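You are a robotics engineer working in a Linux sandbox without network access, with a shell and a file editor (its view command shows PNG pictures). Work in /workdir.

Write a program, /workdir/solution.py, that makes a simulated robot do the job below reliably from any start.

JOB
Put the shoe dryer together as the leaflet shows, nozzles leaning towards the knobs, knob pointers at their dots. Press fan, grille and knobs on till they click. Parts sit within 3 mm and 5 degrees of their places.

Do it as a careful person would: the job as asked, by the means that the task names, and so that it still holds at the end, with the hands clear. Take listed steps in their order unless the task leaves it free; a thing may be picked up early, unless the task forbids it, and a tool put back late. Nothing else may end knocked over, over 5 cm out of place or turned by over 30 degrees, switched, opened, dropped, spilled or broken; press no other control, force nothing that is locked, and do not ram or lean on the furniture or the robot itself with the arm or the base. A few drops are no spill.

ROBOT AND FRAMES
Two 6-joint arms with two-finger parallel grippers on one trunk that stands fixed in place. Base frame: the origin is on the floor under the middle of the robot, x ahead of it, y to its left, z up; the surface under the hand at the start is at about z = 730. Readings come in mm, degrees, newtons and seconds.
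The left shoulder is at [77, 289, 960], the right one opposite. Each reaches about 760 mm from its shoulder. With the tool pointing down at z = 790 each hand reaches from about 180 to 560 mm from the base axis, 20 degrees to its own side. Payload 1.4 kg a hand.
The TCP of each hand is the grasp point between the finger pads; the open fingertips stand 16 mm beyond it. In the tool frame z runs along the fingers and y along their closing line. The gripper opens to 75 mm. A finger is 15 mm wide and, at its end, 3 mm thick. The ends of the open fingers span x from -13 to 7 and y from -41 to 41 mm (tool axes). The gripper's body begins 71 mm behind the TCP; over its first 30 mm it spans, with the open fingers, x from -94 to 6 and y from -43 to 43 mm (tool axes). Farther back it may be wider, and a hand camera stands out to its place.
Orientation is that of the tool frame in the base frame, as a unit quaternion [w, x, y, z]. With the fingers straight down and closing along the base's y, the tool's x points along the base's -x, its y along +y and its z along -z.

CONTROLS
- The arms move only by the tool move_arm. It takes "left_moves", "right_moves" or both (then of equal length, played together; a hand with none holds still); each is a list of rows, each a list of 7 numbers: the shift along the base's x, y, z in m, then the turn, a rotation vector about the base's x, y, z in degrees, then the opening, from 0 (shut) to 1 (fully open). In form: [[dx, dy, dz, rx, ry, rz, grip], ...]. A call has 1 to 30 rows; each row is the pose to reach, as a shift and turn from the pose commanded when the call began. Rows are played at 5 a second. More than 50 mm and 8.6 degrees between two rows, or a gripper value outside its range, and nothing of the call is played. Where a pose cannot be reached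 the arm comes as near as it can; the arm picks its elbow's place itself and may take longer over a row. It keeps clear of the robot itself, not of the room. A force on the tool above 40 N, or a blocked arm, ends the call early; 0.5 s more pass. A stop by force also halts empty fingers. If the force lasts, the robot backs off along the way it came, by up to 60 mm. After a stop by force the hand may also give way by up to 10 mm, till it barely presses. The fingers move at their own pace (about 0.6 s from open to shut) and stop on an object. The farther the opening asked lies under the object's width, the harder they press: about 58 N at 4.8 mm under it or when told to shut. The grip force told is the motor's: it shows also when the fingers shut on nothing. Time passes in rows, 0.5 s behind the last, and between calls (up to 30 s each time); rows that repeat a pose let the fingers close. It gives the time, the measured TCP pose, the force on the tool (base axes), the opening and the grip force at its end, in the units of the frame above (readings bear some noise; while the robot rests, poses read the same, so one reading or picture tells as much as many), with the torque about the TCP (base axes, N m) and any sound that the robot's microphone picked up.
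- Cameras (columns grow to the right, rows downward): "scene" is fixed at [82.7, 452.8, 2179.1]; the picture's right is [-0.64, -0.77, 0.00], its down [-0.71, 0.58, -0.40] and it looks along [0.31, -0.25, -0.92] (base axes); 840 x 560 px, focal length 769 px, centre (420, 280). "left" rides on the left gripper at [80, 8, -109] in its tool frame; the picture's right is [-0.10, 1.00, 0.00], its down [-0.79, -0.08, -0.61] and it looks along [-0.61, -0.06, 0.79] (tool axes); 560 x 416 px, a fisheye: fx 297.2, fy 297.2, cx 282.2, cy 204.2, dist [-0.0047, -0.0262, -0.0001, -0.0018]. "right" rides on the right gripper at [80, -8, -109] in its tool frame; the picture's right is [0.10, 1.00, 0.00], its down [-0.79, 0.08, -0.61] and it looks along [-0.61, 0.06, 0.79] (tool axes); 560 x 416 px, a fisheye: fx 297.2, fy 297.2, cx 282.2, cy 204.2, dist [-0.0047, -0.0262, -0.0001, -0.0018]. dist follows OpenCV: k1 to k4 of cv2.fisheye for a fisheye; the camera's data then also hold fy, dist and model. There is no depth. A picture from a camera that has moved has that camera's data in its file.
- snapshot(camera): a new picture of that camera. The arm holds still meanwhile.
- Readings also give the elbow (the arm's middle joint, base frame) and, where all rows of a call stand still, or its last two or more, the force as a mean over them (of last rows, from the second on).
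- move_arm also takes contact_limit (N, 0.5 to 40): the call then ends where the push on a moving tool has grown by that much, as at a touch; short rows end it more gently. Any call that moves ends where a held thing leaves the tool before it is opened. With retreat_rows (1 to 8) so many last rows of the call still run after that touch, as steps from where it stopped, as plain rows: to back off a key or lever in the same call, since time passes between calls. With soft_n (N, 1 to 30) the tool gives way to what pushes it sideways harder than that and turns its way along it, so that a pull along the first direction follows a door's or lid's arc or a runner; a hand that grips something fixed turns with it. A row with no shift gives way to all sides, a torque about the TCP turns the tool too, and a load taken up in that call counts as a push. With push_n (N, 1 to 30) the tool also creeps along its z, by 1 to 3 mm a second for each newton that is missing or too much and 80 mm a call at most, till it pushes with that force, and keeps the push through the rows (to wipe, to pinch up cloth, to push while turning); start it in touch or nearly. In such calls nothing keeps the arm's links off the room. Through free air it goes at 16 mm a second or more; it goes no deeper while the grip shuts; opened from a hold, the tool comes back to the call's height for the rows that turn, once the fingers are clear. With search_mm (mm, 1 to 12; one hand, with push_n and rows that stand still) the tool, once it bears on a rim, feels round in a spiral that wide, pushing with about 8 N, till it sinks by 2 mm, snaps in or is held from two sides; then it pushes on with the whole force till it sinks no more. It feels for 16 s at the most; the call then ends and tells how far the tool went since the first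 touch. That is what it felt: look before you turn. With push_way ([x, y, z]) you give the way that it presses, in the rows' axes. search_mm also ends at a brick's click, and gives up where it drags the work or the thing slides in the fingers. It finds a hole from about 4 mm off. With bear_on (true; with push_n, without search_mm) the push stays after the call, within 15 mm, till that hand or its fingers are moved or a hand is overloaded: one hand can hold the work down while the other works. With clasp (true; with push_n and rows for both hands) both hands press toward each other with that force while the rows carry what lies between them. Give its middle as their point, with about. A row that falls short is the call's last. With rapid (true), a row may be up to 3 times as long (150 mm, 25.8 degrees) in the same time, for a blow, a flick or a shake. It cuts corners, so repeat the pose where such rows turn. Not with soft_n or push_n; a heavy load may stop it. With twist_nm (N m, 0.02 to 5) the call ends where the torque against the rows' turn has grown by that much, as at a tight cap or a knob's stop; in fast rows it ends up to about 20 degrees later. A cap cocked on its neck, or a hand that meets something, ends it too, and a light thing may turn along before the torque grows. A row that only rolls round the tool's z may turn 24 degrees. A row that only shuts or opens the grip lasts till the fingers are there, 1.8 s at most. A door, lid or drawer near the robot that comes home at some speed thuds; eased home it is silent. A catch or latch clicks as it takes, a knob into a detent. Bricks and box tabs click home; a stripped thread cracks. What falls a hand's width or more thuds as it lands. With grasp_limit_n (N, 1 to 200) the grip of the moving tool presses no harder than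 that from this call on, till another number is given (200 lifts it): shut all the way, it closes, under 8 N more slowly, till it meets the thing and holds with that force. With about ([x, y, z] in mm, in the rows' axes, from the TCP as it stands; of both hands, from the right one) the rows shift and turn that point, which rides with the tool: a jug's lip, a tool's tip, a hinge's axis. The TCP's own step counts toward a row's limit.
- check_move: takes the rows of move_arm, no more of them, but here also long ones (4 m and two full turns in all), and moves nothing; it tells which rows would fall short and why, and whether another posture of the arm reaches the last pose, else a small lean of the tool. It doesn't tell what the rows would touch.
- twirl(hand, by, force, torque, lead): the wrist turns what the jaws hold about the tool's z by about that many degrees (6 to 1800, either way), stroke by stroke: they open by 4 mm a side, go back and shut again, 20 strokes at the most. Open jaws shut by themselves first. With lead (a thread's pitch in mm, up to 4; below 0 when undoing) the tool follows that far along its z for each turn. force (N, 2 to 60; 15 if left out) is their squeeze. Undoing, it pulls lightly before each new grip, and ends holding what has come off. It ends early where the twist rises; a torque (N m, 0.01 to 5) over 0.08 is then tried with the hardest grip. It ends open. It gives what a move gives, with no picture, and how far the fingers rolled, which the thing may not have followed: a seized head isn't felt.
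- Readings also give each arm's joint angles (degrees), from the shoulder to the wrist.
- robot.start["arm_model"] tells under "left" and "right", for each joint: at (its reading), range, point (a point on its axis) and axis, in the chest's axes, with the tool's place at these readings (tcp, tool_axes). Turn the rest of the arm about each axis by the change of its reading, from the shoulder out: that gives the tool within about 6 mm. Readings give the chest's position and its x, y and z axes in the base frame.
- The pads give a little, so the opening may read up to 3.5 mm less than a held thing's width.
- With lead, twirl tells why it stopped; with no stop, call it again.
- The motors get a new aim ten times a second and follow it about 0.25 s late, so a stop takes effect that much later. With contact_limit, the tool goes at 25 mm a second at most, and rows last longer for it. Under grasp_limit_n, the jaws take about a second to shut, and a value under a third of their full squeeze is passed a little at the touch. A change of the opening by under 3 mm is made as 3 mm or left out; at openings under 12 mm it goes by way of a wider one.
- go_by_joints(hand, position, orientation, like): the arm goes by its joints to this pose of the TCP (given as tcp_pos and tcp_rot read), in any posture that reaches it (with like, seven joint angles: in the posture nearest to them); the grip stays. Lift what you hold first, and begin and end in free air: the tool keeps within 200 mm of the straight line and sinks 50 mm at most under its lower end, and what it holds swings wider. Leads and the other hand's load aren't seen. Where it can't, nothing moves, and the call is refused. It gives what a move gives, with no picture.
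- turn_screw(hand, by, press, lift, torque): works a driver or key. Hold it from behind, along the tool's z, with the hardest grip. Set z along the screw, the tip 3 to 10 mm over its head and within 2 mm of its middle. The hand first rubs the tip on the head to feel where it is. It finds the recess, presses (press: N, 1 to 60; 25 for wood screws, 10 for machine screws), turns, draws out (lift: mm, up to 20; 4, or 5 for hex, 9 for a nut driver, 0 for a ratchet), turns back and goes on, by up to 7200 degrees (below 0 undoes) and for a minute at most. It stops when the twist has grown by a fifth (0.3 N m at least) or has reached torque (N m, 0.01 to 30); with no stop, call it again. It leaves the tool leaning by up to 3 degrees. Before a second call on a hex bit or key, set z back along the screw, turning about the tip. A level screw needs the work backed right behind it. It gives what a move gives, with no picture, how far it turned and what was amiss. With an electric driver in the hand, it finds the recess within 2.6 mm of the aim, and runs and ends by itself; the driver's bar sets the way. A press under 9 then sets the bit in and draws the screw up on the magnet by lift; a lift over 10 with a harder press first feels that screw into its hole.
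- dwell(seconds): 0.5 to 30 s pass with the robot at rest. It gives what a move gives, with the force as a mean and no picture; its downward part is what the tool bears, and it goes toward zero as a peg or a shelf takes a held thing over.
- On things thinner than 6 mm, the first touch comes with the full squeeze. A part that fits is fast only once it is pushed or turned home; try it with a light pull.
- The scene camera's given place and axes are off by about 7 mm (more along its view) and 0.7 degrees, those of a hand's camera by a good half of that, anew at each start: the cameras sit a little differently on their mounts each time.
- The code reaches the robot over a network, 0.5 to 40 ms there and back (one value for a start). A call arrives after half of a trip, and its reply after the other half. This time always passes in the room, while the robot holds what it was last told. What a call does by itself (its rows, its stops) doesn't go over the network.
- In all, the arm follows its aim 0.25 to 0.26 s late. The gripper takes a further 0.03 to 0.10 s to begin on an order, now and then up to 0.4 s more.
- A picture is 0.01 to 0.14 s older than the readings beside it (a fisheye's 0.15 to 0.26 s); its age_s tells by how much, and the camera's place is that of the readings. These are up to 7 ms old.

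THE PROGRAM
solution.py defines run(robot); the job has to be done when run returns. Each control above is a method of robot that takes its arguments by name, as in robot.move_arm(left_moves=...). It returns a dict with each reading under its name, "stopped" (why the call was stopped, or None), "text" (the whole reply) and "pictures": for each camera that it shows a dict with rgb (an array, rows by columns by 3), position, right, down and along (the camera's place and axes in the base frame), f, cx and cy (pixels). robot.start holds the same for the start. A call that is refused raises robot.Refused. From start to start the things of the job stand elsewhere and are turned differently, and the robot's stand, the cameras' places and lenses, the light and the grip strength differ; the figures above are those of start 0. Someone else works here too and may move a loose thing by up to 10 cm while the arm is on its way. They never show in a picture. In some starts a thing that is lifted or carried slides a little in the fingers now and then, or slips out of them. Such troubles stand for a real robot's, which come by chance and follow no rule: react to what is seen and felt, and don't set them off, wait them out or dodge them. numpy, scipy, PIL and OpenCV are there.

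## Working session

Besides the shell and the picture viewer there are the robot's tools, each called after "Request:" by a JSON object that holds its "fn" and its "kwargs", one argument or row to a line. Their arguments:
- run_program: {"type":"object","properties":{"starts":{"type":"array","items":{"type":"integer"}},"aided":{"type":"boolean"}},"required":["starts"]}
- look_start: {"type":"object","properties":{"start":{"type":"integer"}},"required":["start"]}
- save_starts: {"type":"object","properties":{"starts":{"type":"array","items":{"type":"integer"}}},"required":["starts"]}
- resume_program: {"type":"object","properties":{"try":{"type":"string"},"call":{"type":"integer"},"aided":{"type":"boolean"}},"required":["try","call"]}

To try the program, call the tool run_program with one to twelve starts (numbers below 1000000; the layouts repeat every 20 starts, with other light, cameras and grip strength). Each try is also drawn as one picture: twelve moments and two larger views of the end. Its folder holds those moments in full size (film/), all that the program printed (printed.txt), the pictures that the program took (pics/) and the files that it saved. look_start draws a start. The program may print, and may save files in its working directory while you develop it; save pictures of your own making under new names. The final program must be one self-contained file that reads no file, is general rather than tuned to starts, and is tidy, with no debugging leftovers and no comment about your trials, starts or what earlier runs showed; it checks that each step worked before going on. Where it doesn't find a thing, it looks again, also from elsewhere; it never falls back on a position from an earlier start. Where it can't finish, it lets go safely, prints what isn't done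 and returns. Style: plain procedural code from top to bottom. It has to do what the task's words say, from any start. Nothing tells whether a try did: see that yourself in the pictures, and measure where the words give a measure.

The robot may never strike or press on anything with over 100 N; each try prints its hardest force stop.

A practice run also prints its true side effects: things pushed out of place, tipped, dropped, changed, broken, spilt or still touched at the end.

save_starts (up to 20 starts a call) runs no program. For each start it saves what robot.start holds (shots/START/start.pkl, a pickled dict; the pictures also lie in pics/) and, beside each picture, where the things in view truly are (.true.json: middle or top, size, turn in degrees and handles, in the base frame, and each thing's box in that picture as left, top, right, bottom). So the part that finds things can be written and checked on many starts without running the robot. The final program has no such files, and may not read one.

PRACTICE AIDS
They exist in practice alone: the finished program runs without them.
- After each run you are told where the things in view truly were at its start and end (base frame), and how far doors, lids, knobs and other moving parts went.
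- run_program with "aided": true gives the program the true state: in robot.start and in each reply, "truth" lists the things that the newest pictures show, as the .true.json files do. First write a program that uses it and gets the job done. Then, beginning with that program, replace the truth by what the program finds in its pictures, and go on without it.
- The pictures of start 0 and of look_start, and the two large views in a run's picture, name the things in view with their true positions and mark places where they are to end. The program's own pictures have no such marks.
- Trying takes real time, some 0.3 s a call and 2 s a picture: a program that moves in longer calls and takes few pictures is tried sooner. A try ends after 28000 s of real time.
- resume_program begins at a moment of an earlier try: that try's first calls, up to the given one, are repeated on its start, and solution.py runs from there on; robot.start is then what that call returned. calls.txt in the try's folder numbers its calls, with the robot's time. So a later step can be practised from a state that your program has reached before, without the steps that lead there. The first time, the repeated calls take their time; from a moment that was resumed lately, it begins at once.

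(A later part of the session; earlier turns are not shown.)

View /workdir/runs/038_start132/film.png

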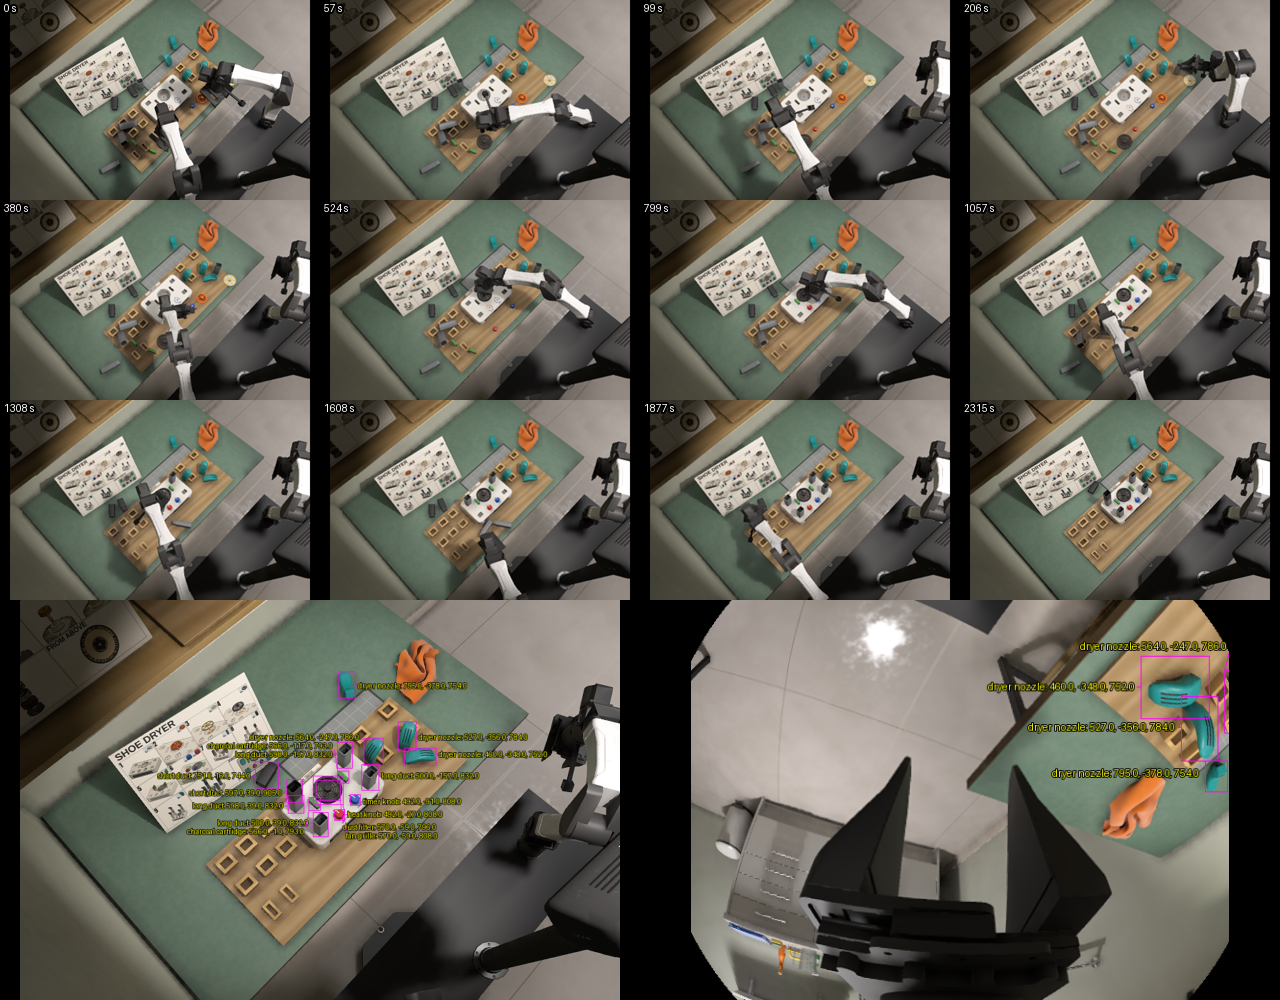

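```bash
cd /workdir && cat src/m08_planning.py
```

```text
# ---------------------------------------------------------------- ways to hold the parts

BACK_OFF, LIFT = 36, 32
TIP, TIP_HALF = 16, 5.8
PAD = shift(z=8)
HAND_CAMERA = (80, 0, -109)
ALL_ROUND = range(-180, 180, 5)
DRAGGING_FORCE = 4


def grasps_at(seat, yaws, pitches, depths):
    """Tool poses about a seat on the part: the fingertips go so deep past it; pitch lowers the camera's side."""
    return [seat @ rot(Z, yaw) @ rot(Y, -pitch) @ DOWN @ shift(z=depth - TIP)
            for yaw in yaws for pitch in pitches for depth in depths]


def post_grasps(floor, top):
    """Grasps all round a post, with the fingertips just above the floor that it stands on."""
    poses = []
    for pitch in range(-45, 56, 5):
        tips = floor + 1 + TIP_HALF * abs(np.sin(np.radians(pitch)))
        depth = (top - tips) / 2 / np.cos(np.radians(pitch))
        poses += grasps_at(shift(z=(top + tips) / 2), range(0, 360, 15), [pitch], [depth])
    return poses


def stem_grasps(seats, depths=(-3, 9), yaws=range(0, 360, 90), pitches=ALL_ROUND):
    return [pose for seat in seats for pose in grasps_at(seat, yaws, pitches, depths)]


def finger_contact(points, grasp):
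    """The openings to meet the points and to pass them, how wide the pads bear, and how far back they are clear."""
    x, y, z = carry(inv(grasp), points).T
    front, back, inner = (np.interp(-z, -FINGER_Z, sizes) for sizes in (FINGER_FRONT, FINGER_BACK, FINGER_INNER))
    outside = np.max([z - TIP, x - front, back - x], 0)
    halves, centres, spans = [], [], []
    for side in (1, -1):
        reach = np.where(outside < 0, side * y - inner, -99)
        patch = np.column_stack([x, z])[reach > reach.max() - 0.6]
        halves.append(reach.max())
        centres.append(patch.mean(0))
        spans.append(np.sqrt(patch.var(0).sum()))
    sound = min(halves) > 4 and np.ptp(halves) < 2 and norm(centres[0] - centres[1]) < 6 and centres[0][1] > -8
    between = outside < 0.5
    return sum(halves), 2 * np.abs(y[between]).max(initial=0) + 13, min(spans) * sound, TIP + 16 - z[between].min(initial=0)


def hidden_share(points, grasp, width):
    """How much of a held part lies in line with the gripper, seen from the hand's camera."""
    front, back, inner, outer = (np.interp([-11, -2, 8, 20, 35, 55], -FINGER_Z, sizes)
                                 for sizes in (FINGER_FRONT, FINGER_BACK, FINGER_INNER, FINGER_OUTER))
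    levels = (16, 6, -3, -13, -27, -44, -68)
    fingers = [solid((front[k] + back[k]) / 2, side * (width + inner[k] + outer[k]) / 2, (front[k] - back[k]) / 2,
                     (outer[k] - inner[k]) / 2, levels[k + 1], levels[k]) for k in range(6) for side in (1, -1)]
    eye, plate = np.array(HAND_CAMERA), solid(-43, 0, 51, 50, -84, -53)
    return hidden(eye, eye + 2 * (carry(inv(grasp), points) - eye), fingers + [plate], 2).mean()


def nozzle_costs(table):
    """What makes a nozzle hard to fit: a slanted hand, one that hides it, and pads on its bend, where it rocks."""
    shares = np.array([hidden_share(SHAPES['nozzle']['inside'], *hold) for hold in zip(table['poses'], table['width'])])
    rocking = (np.abs(table['poses'][:, Y, Y]) < 0.5) * np.interp(table['width'], [20, 26], [1, 2])
    return table['slant'] ** 2 + 5 * np.maximum(shares - 0.3, 0) + rocking


def grasp_table(kind, poses, symmetry):
    """Arrays of the sound grasps; those alike but for a turn that leaves the part the same are of one family."""
    shape, poses = SHAPES[kind], np.array(poses)
    turns = rot(Z, np.arange(0, 360, symmetry))[:, None] @ poses
    plain = turns[np.argmax(turns[..., :2, Y] @ [0.97, 0.11] + 0.01 * turns[..., :2, X] @ [0.9, 0.1], 0), np.arange(len(poses))]
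    _, first, family = np.unique(np.round(plain.reshape(-1, 16), 2) + 0.0, axis=0, return_index=True, return_inverse=True)
    width, gape, span, back = np.array([finger_contact(shape['skin'], pose) for pose in poses[first]])[family].T
    keep = (span > 1.5) & (gape < 62) & (sphere_clearance(poses, HAND_SPHERES, shape['solids']) > 4)
    sight = unit(carry(poses, [HAND_CAMERA])[:, 0] - shape['middle'])
    end_on = kind.endswith('duct') * np.maximum(1 - norm(sight[:, :2], axis=1) / 0.42, 0)
    table = {'poses': poses, 'width': width, 'gape': np.ceil(gape / 3) * 3, 'family': family,
             'back': np.maximum(back, BACK_OFF), 'slant': angle_between(poses[:, :3, Z], -UP) / 90,
             'cost': np.log(6.5 / np.clip(span, 1, 6.5)) + back / 150 + 1.5 * end_on}
    table = {name: column[keep] for name, column in table.items()}
    return dict(table, awkward=table['slant'] ** 2 + (nozzle_costs(table) if kind == 'nozzle' else 0))


def all_grasps():
    seats = {kind: [shift(z=z) for z in (8, *np.linspace(31, length - 10, count))]
             for kind, length, count in (('long duct', 103, 5), ('short duct', 78, 4))}
    stem, head = [shift(z=8), shift(z=29)], [shift(x, 0, z) @ rot(Y, -lean) for x, z, lean, *_ in NOZZLE_SECTIONS[2:5]]
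    nozzle = (stem_grasps(head) + stem_grasps(stem, yaws=(0, 180))
              + stem_grasps(stem, yaws=(90, 270), pitches=range(55, 306, 5)))
    knob = grasps_at(shift(z=10), range(0, 360, 15), range(-140, 141, 10), (3.5, 6.5))
    poses = {'fan wheel': (post_grasps(14, 25), 15), 'dust filter': (post_grasps(3.2, 13.7), 15),
             'grille': (post_grasps(12.5, 27), 15), 'heat knob': (knob, 360), 'timer knob': (knob, 360),
             'cartridge': (stem_grasps([shift(z=z) for z in (14, 27, 37)], (0, 3.5, 8)), 180),
             'long duct': (stem_grasps(seats['long duct']), 180), 'short duct': (stem_grasps(seats['short duct']), 180),
             'nozzle': (nozzle, 360)}
    return {kind: grasp_table(kind, *entry) for kind, entry in poses.items()}


GRASPS = all_grasps()
SKEWS = [(np.hypot(1.5 * tilt, twist), PAD @ rot(X, tilt) @ rot(Z, twist) @ inv(PAD))
         for tilt in (0, -10, 10, -20, 20) for twist in (0, -14, 14, -28, 28)]


def is_risky(kind, skew):
    """Whether a part may spring out of fingers that close on it so far askew."""
    return skew > (32 if kind.endswith('duct') else 21)


def gape_for(table, skew):
    return np.minimum(table['gape'] + 3 * (skew // 7), FULL_OPENING)


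def lift_from(pose):
    """How far a part is to be raised from this pose to come free."""
    return max(LIFT, 16 - pose[Z, 3]) if distance_to(BASE, pose[:3, 3]) < 0 else LIFT


def grasp_costs(arm, kind, pose, solids, skew=SKEWS[0], among=True):
    """For each grasp of a part at this pose: how tight it is for the arm, from 0 up; infinite if it can't be made."""
    table, own = GRASPS[kind], moved(pose, SHAPES[kind]['solids'])
    tools, gapes = pose @ table['poses'] @ skew[1], gape_for(table, skew[0])
    stations = np.stack([tools, shift(z=lift_from(pose)) @ tools]
                        + [tools @ shift(z=-share * table['back']) for share in (1, 0.3, 0.65)])
    use = np.flatnonzero((tools[:, Z, Z] < 0.3) & among)
    room = joint_room(arm, stations[:3, use]).min(0)
    use, ease = use[room > 2], (np.minimum(room[room > 2], 20) / 20) ** 0.5
    for station in stations[:3]:
        hand = arm_clearance(arm, joints_for(arm, station[use]), HAND_SPHERES, solids, 20)
        use, ease = use[hand > 2], np.minimum(ease, (np.abs(hand) / 20) ** 0.6)[hand > 2]
    solids = around(solids, pose[:3, 3])
    for gape in np.unique(gapes[use]):
        fingers, alike = gripper_spheres(gape)[:-len(HAND_SPHERES)], gapes[use] == gape
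        for station in stations:
            tips = sphere_clearance(station[use[alike]], fingers, solids + (own if skew[0] else []), 6)
            ease[alike] = np.minimum(ease[alike], (np.maximum(tips - 0.3, 0) / 5.7) ** 0.35)
            alike &= ease > 0
    costs = np.full(len(tools), np.inf)
    costs[use[ease > 0]] = skew[0] / 25 + 2 * is_risky(kind, skew[0]) - np.log(ease[ease > 0])
    return costs


def rough_costs(arm, kind, pose, among):
    """A quick lower bound of grasp_costs, from the arm's reach alone."""
    costs = np.full(len(among), np.inf)
    room = joint_room(arm, pose @ GRASPS[kind]['poses'][among])
    costs[among] = np.where(room > 2, -0.5 * np.log(np.clip(room, 2, 20) / 20), np.inf)
    return costs


# ---------------------------------------------------------------- the places

def place(pose, depth=0, clicks=False, cost=0.0, rest=None, neck=0):
    """Where a part is put, how far it goes in there, and how long a narrow way leads to that.

    rest is where it lies once it is let go.
    """
    return {'pose': pose, 'depth': depth, 'clicks': clicks, 'cost': cost, 'neck': neck, 'rest': pose if rest is None else rest}


def leaflet_steps():
    """The leaflet's steps in their order: a kind of part and its places."""
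    rear, front = SOCKETS[:2], SOCKETS[2:]
    return [('fan wheel', [place(shift(WELL_X, 0, -38.5), 13.5, True, neck=15)]),
            ('dust filter', [place(shift(WELL_X, 0, -10), 10)]),
            ('grille', [place(shift(WELL_X, 0, -5.8), 5.8, True)]),
            ('cartridge', [place(shift(*at, -28), 28) for at in SLOTS]),
            ('heat knob', [place(shift(*SHAFTS['heat knob'], 0.5), 9.5, True)]),
            ('timer knob', [place(shift(*SHAFTS['timer knob'], 0.5), 9.5, True)]),
            ('long duct', [place(shift(*at, -SPIGOT), SPIGOT) for at in SOCKETS]),
            ('short duct', [place(shift(*at, 103 - 2 * SPIGOT), SPIGOT) for at in rear]),
            ('nozzle', [place(shift(*at, 181 - 3 * SPIGOT), SPIGOT) for at in rear]
             + [place(shift(*at, 103 - 2 * SPIGOT), SPIGOT) for at in front])]


def resting_ways(kind):
    """How a part may be set down: its turn as it is let go, its turn at rest, the cost, and how far it might get away."""
    upright, flat, on_edge = np.eye(4), rot(X, 90), rot(Y, 90)
    if kind.endswith('duct'):
        return [(upright, upright, 0.3, 110), (flat, flat, 0.1, 0), (on_edge, on_edge, 0, 0)]
    if kind.endswith('knob'):
        turns = [rot(Z, yaw) for yaw in range(0, 360, 90)]
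        return ([(upright, upright, 0, 0)] + [(rot(Y, 35) @ turn, turn, 0.4, 0) for turn in turns]
                + [(on_edge @ turn, on_edge @ turn, 0.8, 110) for turn in turns])
    if kind == 'nozzle':
        return [(rot(Y, -69), rot(Y, -69), 0.2, 0)] + [(rot(X, side * tilt), rot(X, side * 90), cost, stray) for side in (1, -1)
                                                       for tilt, cost, stray in ((90, 0.7, 0), (58, 1.3, 90), (35, 1.9, 100))]
    return [(upright, upright, 0.2, 0)] + [(flat, flat, 0, 0)] * (kind == 'cartridge')


def set_down(kind, turn):
    """The pose of a part so turned, with its middle over the origin and its lowest point on the board."""
    points = carry(turn, SHAPES[kind]['skin'])
    return shift(*-(points.min(0) + points.max(0))[:2] / 2, BOARD - points[:, Z].min()) @ turn


def spare_places(kind, solids, random):
    """Places on the board and in its holders where a part can be put down to take a new grip."""
    x, y = np.mgrid[-165:100:15, -360:361:15].reshape(2, -1)
    spots = np.column_stack([x, y, 0 * x + BOARD + 10])
    room = np.min([distance_to(body, spots) for body in solids if not any(body is ground for ground in GROUND)], 0)
    room, chosen, places = np.minimum(room, 75) + random.random(len(room)), [], []
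    while len(chosen) < 10 and room.max() > 28:
        chosen.append(spots[room.argmax()])
        room[norm(spots - chosen[-1], axis=1) < 70] = 0
    yaws = [0] if kind in ('fan wheel', 'dust filter', 'grille') else range(0, 360, 30)
    for put, rest, cost, stray in resting_ways(kind):
        put, rest, points = set_down(kind, put), set_down(kind, rest), SHAPES[kind]['skin']
        foot = points[carry(put, points)[:, Z] < BOARD + 0.5].mean(0)
        put = shift(*(carry(rest, foot) - carry(put, foot))[:2]) @ put
        places += [place(at @ put, cost=cost, rest=at @ rest) for x, y, _ in chosen
                   for at in shift(max(x, TABLE_FRONT + stray), y) @ rot(Z, np.array(yaws) + random.uniform(0, 30))]
    if kind.endswith('duct') or kind == 'nozzle':
        places += [place(shift(*at, HOLDER_TOP - SPIGOT) @ rot(Z, yaw), SPIGOT, cost=0.2) for at in HOLDERS for yaw in (0, 180)]
    return places


# ---------------------------------------------------------------- planning the moves

def has_room(kind, spot, solids):
    """Whether a part can be lowered into a spare place without meeting anything."""
    poses = shift(z=np.array([spot['depth'] + 6.0, 40, 60])) @ spot['pose']
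    poses = np.concatenate([poses, [shift(z=spot['depth'] + 6) @ spot['rest']]])
    return sphere_clearance(poses, SHAPES[kind]['spheres'], solids).min() > 4


def likeness(pose, poses):
    """From 0 to 1: how much each of the tool poses is like the one."""
    away = gap(pose, poses)
    return np.exp(-(norm(away[:, :3], axis=1) / 25) ** 2 - (norm(away[:, 3:], axis=1) / 20) ** 2)


def taking_costs(world, part, skews, solids):
    """For each arm and grasp: the cost of taking the part where it is, and the skew that gives it."""
    table = GRASPS[part['kind']]
    costs = np.full((len(world['arms']), len(skews), len(table['poses'])), np.inf)
    for k, arm in enumerate(world['arms']):
        if arm['held'] is part:
            away = gap(inv(arm['in hand']) @ PAD, table['poses'] @ PAD)
            away = norm(away[:, :3], axis=1) / 4 + norm(away[:, 3:], axis=1) / 4
            costs[k, 0] = np.where(away < away.min() + 1.5, away - away.min(), np.inf)
        elif not any(other['held'] is part for other in world['arms']):
            costs[k] = [grasp_costs(arm, part['kind'], part['pose'], solids[k], skew) for skew in skews]
        for tool in part.get('missed by ' + arm['name'], []):
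            costs[k] += 2.5 * likeness(tool, part['pose'] @ table['poses'])
    return costs.min(1), costs.argmin(1)


def finishing_costs(world, kind, goal, solids):
    """For each arm and grasp: the cost of fitting the part with it; more if it failed before or hides a pointer."""
    table = GRASPS[kind]
    costs = np.array([grasp_costs(arm, kind, goal['pose'], solids[k]) for k, arm in enumerate(world['arms'])])
    for k, arm in enumerate(world['arms']):
        if kind.endswith('knob'):
            eyes = (table['poses'] @ arm['mount'])[:, :3, 3] - [0, 0, KNOB_OUTLINE[1][1]]
            costs[k] += 8 * np.maximum(0.6 - unit(eyes)[:, Z], 0)
        for grasp in goal.get('missed by ' + arm['name'], []):
            costs[k] += 0.4 + 1.5 * np.exp(-(norm(gap(grasp, table['poses'])[:, 3:], axis=1) / 35) ** 2)
    return costs + table['awkward'] + goal['clicks'] * np.maximum(4.5 * table['slant'] - 1.3, 0) ** 2


def family_least(table, costs):
    """For each grasp, the least of the costs (last axis) within its family."""
    least = np.full((table['family'].max() + 1,) + costs.shape[:-1], np.inf)
    np.minimum.at(least, table['family'], np.moveaxis(costs, -1, 0))
    return np.moveaxis(least[table['family']], 0, -1)


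def cheapest_chain(table, taking, putting, finishing, barred):
    """The cheapest chain of moves from station 0 to the goal, as its cost and (arm, grasp, station, grasp) of each.

    taking and putting hold costs by station, arm and grasp; the goal counts as station 0 of putting.
    barred lists the stations that the first move may not lead to.
    """
    onward, layers = np.full(len(taking), np.inf), []
    putting = np.concatenate([finishing[None], putting[1:]])
    for moves_before in (3, 2, 1, 0):
        onward[0] = 0
        onward[[] if moves_before else barred] = np.inf
        ends = putting + onward[:, None, None]
        totals = taking + 1 + table['cost'] + family_least(table, ends.min(0))
        layers.append((ends, totals))
        onward = totals.min((1, 2))
    station, chain = 0, []
    for ends, totals in layers[::-1]:
        arm, grasp = np.unravel_index(totals[station].argmin(), totals.shape[1:])
        kin = np.where(table['family'] == table['family'][grasp], ends[:, arm], np.inf)
        station, partner = np.unravel_index(kin.argmin(), kin.shape)
        chain.append((arm, grasp, station, partner))
        if station == 0:
            break
    return onward[0], chain


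def plan_moves(world, part, goal, thorough, aside=False, later=(), without=()):
    """The cost of getting a part to its goal, and the first move; thorough also tries skewed grasps and new grips.

    aside: the first move is to a spare place; for a part that is held already, to one on the open board.
    later: solids that will be in the way after the first move.
    """
    kind, arms, table = part['kind'], world['arms'], dict(GRASPS[part['kind']])
    for grasp in part.get('bad grasps', []):
        table['cost'] = table['cost'] + 1.5 * likeness(grasp, table['poses'])
    solids = [obstacles(world, arm, [part, *without]) for arm in arms]
    spots = [goal] + (spare_places(kind, solids[0] + list(later), world['random']) if thorough else [])
    skews = SKEWS if thorough else SKEWS[:1]
    taking, putting = np.full((2, len(spots), len(arms), len(table['poses'])), np.inf, np.float32)
    taking[0], skew_of = taking_costs(world, part, skews, solids)
    if np.isinf(taking[0]).all():
        return np.inf, None
    finishing, clear = finishing_costs(world, kind, goal, solids), {}
    for n, spot in list(enumerate(spots))[1:]:
        spot['cost'] += 0.4 * part.get('detours', 0) + (table['awkward'] if spot['depth'] else 0)
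        for costs, pose in ((putting, spot['pose']), (taking, spot['rest'])):
            key = np.round(pose[Z], 1).tobytes()
            if key not in clear:
                clear[key] = sphere_clearance(shift(*-pose[:2, 3]) @ pose @ table['poses'], gripper_spheres(45), GROUND) > 0
            same = costs is taking and spot['rest'] is spot['pose']
            costs[n] = putting[n] if same else [rough_costs(arm, kind, pose, clear[key]) for arm in arms]
        putting[n] += spot['cost']
    checked, held = {0}, any(arm['held'] is part for arm in arms)
    barred = [n for n, spot in enumerate(spots) if aside and (n == 0 or held and spot['depth'])]
    while True:
        cost, chain = cheapest_chain(table, taking, putting, finishing, barred)
        unchecked = {station for _, _, station, _ in chain} - checked
        if not np.isfinite(cost) or len(checked) > 120:
            return np.inf, None
        if not unchecked:
            break
        for n in unchecked:
            checked.add(n)
            for k, arm in enumerate(arms):
                for costs, pose, more in ((putting, spots[n]['pose'], []), (taking, spots[n]['rest'], list(later))):
                    among = np.isfinite(costs[n, k]) & has_room(kind, spots[n], solids[k] + list(later))
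                    costs[n, k] = grasp_costs(arm, kind, pose, solids[k] + more, among=among)
            putting[n] += spots[n]['cost']
    k, grasp, station, partner = chain[0]
    turn = table['poses'][partner] @ inv(table['poses'][grasp])
    skew, skewing = skews[skew_of[k, grasp]]
    return cost, {'part': part, 'arm': arms[k], 'goal': goal, 'last': station == 0, 'cost': cost, 'skewing': skewing, 'skew': skew,
                  'chain': [(k, g, spots[n]) for k, g, n, _ in chain], 'checked': len(checked), 'slant': table['slant'][grasp] * 90,  # DBG
                  'grasp': table['poses'][grasp], 'last grasp': table['poses'][partner], 'width': table['width'][grasp],
                  'gape': gape_for(table, skew)[grasp], 'back': table['back'][grasp], 'room': table['gape'][grasp],
                  'to': dict(spots[station], pose=spots[station]['pose'] @ turn, rest=spots[station]['rest'] @ turn)}


def cost_to_take(world, part, pose, skews, more_solids=(), without=()):
    solids = [obstacles(world, arm, [part, *without]) + list(more_solids) for arm in world['arms']]
    return np.min(taking_costs(world, dict(part, pose=pose), skews, solids)[0] + GRASPS[part['kind']]['cost'])


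def tools_over(tips, random):
    """Tool poses, turned at random, whose shut fingers end right above these points."""
    turns = (rot(Z, random.uniform(0, 360, len(tips))) @ rot(Y, 180 - random.uniform(0, 62, len(tips)))
             @ rot(Z, random.uniform(0, 360, len(tips))))
    return shift(*tips.T) @ shift(z=np.abs(turns[:, Z, :2]) @ [TIP_HALF, FINGER_OUTER[0]]) @ turns @ shift(z=-TIP)


def stays_free(part, changes, solids):
    """For each of these successive changes of its pose: whether a part gets so far, at most brushing the solids."""
    room = sphere_clearance(shift(z=3) @ changes @ part['pose'], SHAPES[part['kind']]['spheres'], solids)
    return np.minimum.accumulate(room) > min(room[0], 0) - 3


def free_drags(world, part, solids):
    """Ways to draw a part over the ground with a fingertip on its top."""
    points = carry(part['pose'], SHAPES[part['kind']]['skin'])
    top = points[points[:, Z] > points[:, Z].max() - 3]
    _, sizes, axes = np.linalg.svd(top - top.mean(0), full_matrices=False)
    tips = top.mean(0) + np.outer(world['random'].uniform(-1, 1, 3000), axes[0] * sizes[0] / np.sqrt(len(top)))
    tips[:, Z] = top[:, Z].max()
    on_board = distance_to(GROUND[1], middle_of(part) * [1, 1, 0] + UP * BOARD) <= 0
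    limits, tools, drags = np.add(BOARD_HALF, -10 if on_board else (130, 60)), tools_over(tips, world['random']), []
    for way in rot(Z, np.arange(0, 360, 10))[:, :3, X]:
        free = stays_free(part, shift(*np.outer(np.arange(0, 321, 5), way).T), solids)
        drags += [{'tools': tools, 'step': length * way, 'change': shift(*length * way), 'press': DRAGGING_FORCE}
                  for length in (20, 40, 70, 105, 150, 220, 320)
                  if free[length // 5] and np.all(np.abs((middle_of(part) + length * way)[:2] - BOARD_MIDDLE) < limits)]
    return drags


def free_swings(world, part, solids):
    """Ways to swing a long, lying part about one of its ends, with a fingertip against the side of the other."""
    points, own = carry(part['pose'], SHAPES[part['kind']]['skin']), moved(part['pose'], SHAPES[part['kind']]['solids'])
    long_way = np.linalg.svd((points - points.mean(0)) * [1, 1, 0], full_matrices=False)[2][0]
    if np.ptp(points @ long_way) < 1.8 * np.ptp(points[:, Z]):
        return []
    swings = []
    for along, sense in [(end * long_way, sense) for end in (1, -1) for sense in (1, -1)]:
        shares, way = (points @ along - np.min(points @ along)) / np.ptp(points @ along), sense * np.cross(UP, along)
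        pivot, pushed = points[shares < 0.2].mean(0), points[(shares > 0.7) & (shares < 0.85)]
        touch = pushed.mean(0) - np.ptp(pushed @ way) / 2 * way
        touch[Z] = min(points[:, Z].min() + 17, points[:, Z].max() - 9)
        tools = tools_over(np.tile(touch - 14 * way, (3000, 1)), world['random'])
        for height in (0, 15, LIFT):
            tools = tools[sphere_clearance(shift(z=height) @ tools, gripper_spheres(0), own, 6) > 4]
        changes = shift(*pivot) @ rot(Z, sense * np.arange(0, 61, 5)) @ shift(*-pivot)
        swings += [{'tools': tools, 'step': carry(change, touch) - touch + 8 * way, 'change': change, 'press': 0}
                   for change in changes[4::2][stays_free(part, changes, solids)[4::2]]]
    return swings


def sliding_tool(world, part, tools, step):
    """The arm, and the one of the tool poses, that make this step most easily; None if no arm can."""
    ways = []
    for arm in world['arms']:
        usable, ease, solids = tools, 1 - 0.5 * norm(tools[:, :2, Z], axis=1), obstacles(world, arm, [part])
        for offset in (*np.outer(np.linspace(0, 1, 7), step), LIFT * UP, step + LIFT * UP):
            room = joint_room(arm, shift(*offset) @ usable)
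            usable, ease = usable[room > 3], np.minimum(ease, room / 20)[room > 3]
            room = arm_clearance(arm, joints_for(arm, shift(*offset) @ usable), gripper_spheres(0), solids)
            usable, ease = usable[room > 3], np.minimum(ease, room / 12)[room > 3]
        ways += [(ease.max(), arm, usable[ease.argmax()])] if len(usable) else []
    return max(ways, key=lambda way: way[0])[1:] if ways else None


def plan_slide(world, part, goal, to_beat=np.inf):
    """How to draw or swing a part with a fingertip towards where it can be fitted at less than this cost; or None."""
    solids = obstacles(world, world['arms'][0], [part])
    slides = free_drags(world, part, solids) + free_swings(world, part, solids)
    for skews in (SKEWS[:1], [skew for skew in SKEWS if skew[0] < 22])[:1 + np.isinf(to_beat)]:
        costs = [cost_to_take(world, part, slide['change'] @ part['pose'], skews) + norm(slide['step']) / 150 for slide in slides]
        for slide in [slides[k] for k in np.argsort(costs)[:min(np.isfinite(costs).sum(), 12)]]:
            for share in (1, 0.6, 0.35, 0.2) if slide['press'] else (1,):
                step = share * slide['step']
                way = sliding_tool(world, part, slide['tools'], step) if norm(step) > 19 else None
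                if way is not None:
                    break
            after = dict(part, pose=slide['change'] @ part['pose'])
            if way is not None and plan_moves(world, after, goal, True, without=[part])[0] < to_beat:
                change = slide['change'] if share == 1 else shift(*step)
                return dict(slide, part=part, arm=way[0], tool=way[1], step=step, change=change)
    return None


def safer(world, move):
    """The move or, if its grasp is a risky one, a slide that spares it."""
    if move is None or not is_risky(move['part']['kind'], move['skew']) or move['part'].get('slides', 0) > 1:
        return move
    return plan_slide(world, move['part'], move['goal'], move['cost'] - 2) or move
```

```bash
cd /workdir && cat t22.py | head -40; for r in 025_start12 030_start72; do echo == $r; cat runs/$r/printed.txt | tail -3; grep -E "^(MOVE|early|NO PLAN|slide|SLIDE|NOT)" runs/$r/notes.txt | cut -c1-170; done
```

```text
from dev import *
import itertools
def light_world(s):
    d=load(s);F,leaf=pickle.load(open(f'/workdir/tmp/found{s}.pkl','rb'))
    w={'robot':None,'arms':d['arms'],'parts':[],'unseen':[],'leaflet':leaf,'random':np.random.default_rng(0)}
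    for k in SHAPES:w['parts']+=[dict(f) for f in F if f['kind']==k][:COUNTS.get(k,1)]
    for p in w['parts']:
        if p['kind']=='cartridge' and p['pose'][2,2]<-.5:p['pose']=p['pose']@shift(z=44)@rot(Y,180)
    return w,d
if __name__=='__main__':
  for s in map(int,sys.argv[1:]):
    w,d=light_world(s);t=time.time();txt=f"{s} kit {d['origin'][:2]}"
    for kind,places in leaflet_steps():
        parts=[p for p in w['parts'] if p['kind']==kind];txt+=' |'
        for pl in places:
            if not parts:break
            for th in (False,True):
                R=[plan_moves(w,p,pl,th) for p in parts];i=int(np.argmin([r[0] for r in R]));c,m=R[i]
                if c<3.5:break
            if m is None:txt+=f" [X T{tilt_of(parts[i]['pose']):.0f} {parts[i]['pose'][:2,3].round()}]"
            else:txt+=f" {''.join('lr'[k] for k,_,_ in m['chain'])}{c:.1f}"+(f"s{m['skew'][0]:.0f}" if m['skew'][0] else '')+(f"({m['checked']})" if m['checked']>10 else '')
            parts[i]['pose']=pl['pose'];parts.pop(i)
    print(txt,round(time.time()-t),flush=True)
== 025_start12
Not fitted: nozzle
1834 calls 1912 s
early long duct [172.0 45.1 -18.5]
MOVE long duct right [172.0 45.1 -18.5] 1.00 to [-60.2 -303.0 -40.1] 0.00 skew 28.00 slant 80.00 2 80 132.44
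early short duct [188.6 97.6 -55.0]
SLIDE short duct left [188.6 97.6 -55.0] [-4.3 24.1 0.0] [0.8 -0.3 -0.6] 109
early short duct [177.7 122.9 -54.6]
SLIDE short duct left [177.7 122.9 -54.6] [-12.2 68.9 0.0] [0.7 -0.5 -0.6] 127
early short duct [206.3 225.2 -55.7]
SLIDE short duct left [206.3 225.2 -55.7] [-21.0 36.4 0.0] [0.7 -0.4 -0.6] 158
MOVE fan wheel right [-138.0 -157.2 -49.2] 1.00 to [21.0 0.0 -38.5] 1.00 skew 0.00 slant 30.00 1 171 265.32
MOVE dust filter right [-181.8 -368.9 -54.0] 1.00 to [21.0 0.0 -10.0] 1.00 skew 0.00 slant 40.00 1 202 297.08
MOVE grille right [-163.9 183.6 -50.5] 1.00 to [21.0 -0.0 -5.8] 1.00 skew 0.00 slant 30.00 1 229 319.86
MOVE cartridge left [-159.1 267.8 -37.0] 1.00 to [17.0 58.0 -28.0] 1.00 skew 0.00 slant 55.00 1 307 411.04
MOVE cartridge left [-54.4 307.5 -37.4] 1.00 to [-165.0 0.0 -58.0] 1.00 skew 0.00 slant 30.00 2 341 444.73
MOVE cartridge right [-163.2 1.5 -37.6] 1.00 to [17.0 -58.0 -28.0] 1.00 skew 0.00 slant 25.00 1 374 470.83
MOVE heat knob right [-155.7 88.4 -50.1] 1.00 to [-57.0 32.0 0.5] 1.00 skew 0.00 slant 20.00 1 414 504.80
MOVE timer knob right [-132.2 -84.1 -49.7] 1.00 to [-57.0 -32.0 0.5] 1.00 skew 0.00 slant 10.00 1 455 545.33
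MOVE long duct left [45.0 261.2 -30.6] 0.24 to [-137.1 238.3 -44.1] 0.00 skew 0.00 slant 105.00 2 498 600.55
MOVE long duct left [35.6 268.1 -35.9] -0.00 to [-184.0 126.3 -44.1] 0.00 skew 14.00 slant 105.00 2 510 624.44
MOVE long duct left [-54.1 482.1 -52.5] 0.00 to [-204.2 131.6 -40.1] 0.00 skew 0.00 slant 85.00 2 531 648.51
MOVE long duct left [-166.3 162.1 -40.8] -0.01 to [49.0 98.0 -18.0] 1.00 skew 0.00 slant 75.00 1 566 673.36
MOVE long duct left [32.6 276.0 -34.9] -0.01 to [-191.5 90.9 -40.1] 0.00 skew 0.00 slant 80.00 3 600 704.09
MOVE long duct left [-163.9 136.6 -40.6] -0.00 to [-165.0 -180.0 -58.0] 1.00 skew 0.00 slant 75.00 2 631 731.90
MOVE long duct right [-163.0 -176.9 -8.1] 1.00 to [49.0 -98.0 -18.0] 1.00 skew 0.00 slant 35.00 1 670 771.49
MOVE long duct left [11.9 333.7 -16.8] 0.56 to [-49.0 98.0 -18.0] 1.00 skew 0.00 slant 35.00 1 699 798.36
MOVE long duct right [-88.1 -345.4 -41.0] -0.01 to [-49.0 98.0 -18.0] 1.00 skew 0.00 slant 50.00 1 727 822.40
MOVE long duct left [37.6 402.7 -47.3] -0.18 to [-49.0 -98.0 -18.0] 1.00 skew 15.00 slant 70.00 1 762 857.99
NOT PUT long duct 
NOT PUT long duct 
MOVE long duct left [-167.2 120.6 -44.8] 0.00 to [-165.0 -225.0 -58.0] 1.00 skew 0.00 slant 70.00 2 1096 1220.47
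MOVE long duct right [-166.1 -222.5 -7.8] 1.00 to [-49.0 -98.0 -18.0] 1.00 skew 0.00 slant 15.00 1 1138 1258.50
MOVE short duct left [182.9 256.3 -55.0] -0.00 to [-163.1 -21.0 -44.1] 0.00 skew 20.52 slant 135.00 2 1164 1282.31
MOVE short duct left [174.3 170.1 -55.3] -0.00 to [-180.5 155.7 -44.1] 0.00 skew 0.00 slant 135.00 2 1198 1311.11
MOVE short duct left [-142.7 184.6 -44.7] -0.00 to [49.0 98.0 67.0] 1.00 skew 0.00 slant 65.00 1 1230 1337.14
MOVE short duct right [-164.0 -61.2 -44.9] -0.01 to [49.0 -98.0 67.0] 1.00 skew 0.00 slant 55.00 1 1253 1357.15
MOVE nozzle right [168.3 -189.3 -22.0] 1.00 to [-162.5 -13.8 -58.0] 1.00 skew 41.04 slant 44.00 2 1284 1384.35
NOT PUT nozzle 
MOVE nozzle right [245.7 -319.4 -51.3] -0.53 to [-125.8 -390.1 -37.4] 0.00 skew 15.00 slant 135.00 2 1315 1413.82
MOVE nozzle left [-125.9 47.2 -39.4] 0.36 to [-167.6 328.8 -58.0] 1.00 skew 0.00 slant 50.00 2 1347 1450.00
MOVE nozzle right [-161.0 274.0 -39.6] 0.35 to [-160.7 -148.4 -58.0] 1.00 skew 0.00 slant 20.00 2 1400 1503.81
MOVE nozzle right [-24.9 -291.9 -11.2] 1.00 to [-163.0 76.1 -58.0] 1.00 skew 0.00 slant 21.00 2 1435 1545.09
MOVE nozzle left [-171.7 120.5 -39.7] 0.35 to [-156.8 326.4 -58.0] 1.00 skew 0.00 slant 25.00 2 1489 1601.05
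MOVE nozzle left [-157.2 -145.9 -11.7] 1.00 to [49.0 98.0 127.0] 1.00 skew 0.00 slant 54.00 1 1522 1631.37
MOVE nozzle right [15.3 -182.8 -9.6] 0.99 to [49.0 -98.0 127.0] 1.00 skew 0.00 slant 44.12 1 1559 1663.29
MOVE nozzle left [-161.8 319.6 -11.0] 1.00 to [-49.0 98.0 67.0] 1.00 skew 0.00 slant 31.00 1 1658 1740.04
MOVE nozzle right [-114.2 -342.2 -38.0] 0.05 to [-49.0 98.0 67.0] 1.00 skew 0.00 slant 61.47 1 1746 1823.94
== 030_start72
The shoe dryer is put together.
1206 calls 1603 s
early long duct [172.0 44.8 -18.6]
MOVE long duct right [172.0 44.8 -18.6] 1.00 to [-75.0 -210.0 -58.0] 1.00 skew 28.00 slant 80.00 2 80 159.70
early short duct [188.8 97.5 -55.3]
SLIDE short duct left [188.8 97.5 -55.3] [-12.2 68.9 0.0] [0.8 -0.2 -0.6] 113
early short duct [206.3 224.9 -55.5]
SLIDE short duct left [206.3 224.9 -55.5] [-35.0 60.6 0.0] [0.8 -0.3 -0.5] 145
early nozzle [167.9 -189.3 -21.7]
MOVE nozzle right [167.9 -189.3 -21.7] 1.00 to [-105.2 50.0 -50.4] 0.82 skew 20.52 slant 48.00 2 164 288.47
MOVE fan wheel right [-138.2 -157.3 -49.0] 1.00 to [21.0 0.0 -38.5] 1.00 skew 0.00 slant 30.00 1 219 364.55
MOVE dust filter right [-180.2 -367.5 -53.6] 1.00 to [21.0 0.0 -10.0] 1.00 skew 0.00 slant 40.00 1 260 409.19
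MOVE grille right [-164.1 182.8 -50.2] 1.00 to [21.0 -0.0 -5.8] 1.00 skew 0.00 slant 30.00 1 300 449.61
MOVE cartridge left [-159.6 267.7 -36.9] 1.00 to [17.0 58.0 -28.0] 1.00 skew 0.00 slant 55.00 1 347 504.50
MOVE cartridge left [-54.2 307.4 -37.2] 1.00 to [-165.0 -45.0 -58.0] 1.00 skew 0.00 slant 30.00 2 376 537.26
MOVE cartridge right [-169.3 -43.0 -37.6] 1.00 to [17.0 -58.0 -28.0] 1.00 skew 0.00 slant 25.00 1 404 568.59
MOVE heat knob right [-155.8 88.5 -49.8] 1.00 to [-57.0 32.0 0.5] 1.00 skew 0.00 slant 0.00 1 452 616.60
MOVE timer knob right [-132.2 -84.1 -49.7] 1.00 to [-57.0 -32.0 0.5] 1.00 skew 0.00 slant 10.00 1 504 677.18
MOVE long duct left [44.4 261.1 -29.3] 0.24 to [-116.2 203.8 -44.1] 0.00 skew 0.00 slant 105.00 2 544 735.12
MOVE long duct left [-150.3 166.9 -44.0] -0.02 to [49.0 98.0 -18.0] 1.00 skew 0.00 slant 50.00 1 575 772.11
MOVE long duct right [-77.1 -211.3 -8.6] 1.00 to [49.0 -98.0 -18.0] 1.00 skew 0.00 slant 35.00 1 606 808.90
MOVE long duct left [-54.2 482.2 -52.6] 0.01 to [-95.6 240.3 -40.1] 0.00 skew 0.00 slant 85.00 2 642 859.87
MOVE long duct left [11.9 333.8 -17.2] 0.56 to [-49.0 98.0 -18.0] 1.00 skew 0.00 slant 35.00 1 676 902.79
MOVE long duct right [-120.3 194.5 -40.9] -0.01 to [-49.0 -98.0 -18.0] 1.00 skew 0.00 slant 55.00 1 735 970.65
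MOVE short duct left [166.2 278.2 -55.2] -0.01 to [-180.8 -69.3 -44.1] 0.00 skew 0.00 slant 140.00 2 767 1011.86
MOVE short duct right [-162.2 -107.8 -43.3] 0.01 to [49.0 98.0 67.0] 1.00 skew 0.00 slant 60.00 1 803 1053.55
MOVE short duct left [173.5 178.3 -54.9] 0.00 to [-173.6 -67.0 -44.1] 0.00 skew 14.00 slant 130.00 2 834 1090.90
MOVE short duct right [-161.5 -113.0 -44.4] 0.01 to [49.0 -98.0 67.0] 1.00 skew 0.00 slant 55.00 1 866 1133.39
MOVE nozzle right [245.8 -319.3 -51.4] -0.53 to [-142.6 -404.8 -37.4] 0.00 skew 15.00 slant 135.00 2 894 1177.81
MOVE nozzle right [-129.2 -361.7 -38.0] 0.06 to [49.0 98.0 127.0] 1.00 skew 0.00 slant 58.30 1 924 1225.55
MOVE nozzle right [15.3 -182.9 -9.6] 0.99 to [49.0 -98.0 127.0] 1.00 skew 15.00 slant 41.00 1 992 1325.15
NOT PUT nozzle 
NOT PUT nozzle 
MOVE nozzle right [-24.8 -292.1 -11.0] 1.00 to [89.0 -340.0 -56.0] 1.00 skew 0.00 slant 58.30 2 1037 1385.40
MOVE nozzle right [-121.4 13.1 -38.0] 0.06 to [49.0 -98.0 127.0] 1.00 skew 15.00 slant 61.47 1 1075 1434.79
MOVE nozzle right [81.6 -340.3 -8.6] 1.00 to [-49.0 98.0 67.0] 1.00 skew 0.00 slant 41.00 1 1133 1506.92
MOVE nozzle right [-14.5 -215.6 -9.2] 1.00 to [-49.0 -98.0 67.0] 1.00 skew 0.00 slant 31.00 1 1162 1546.93
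```

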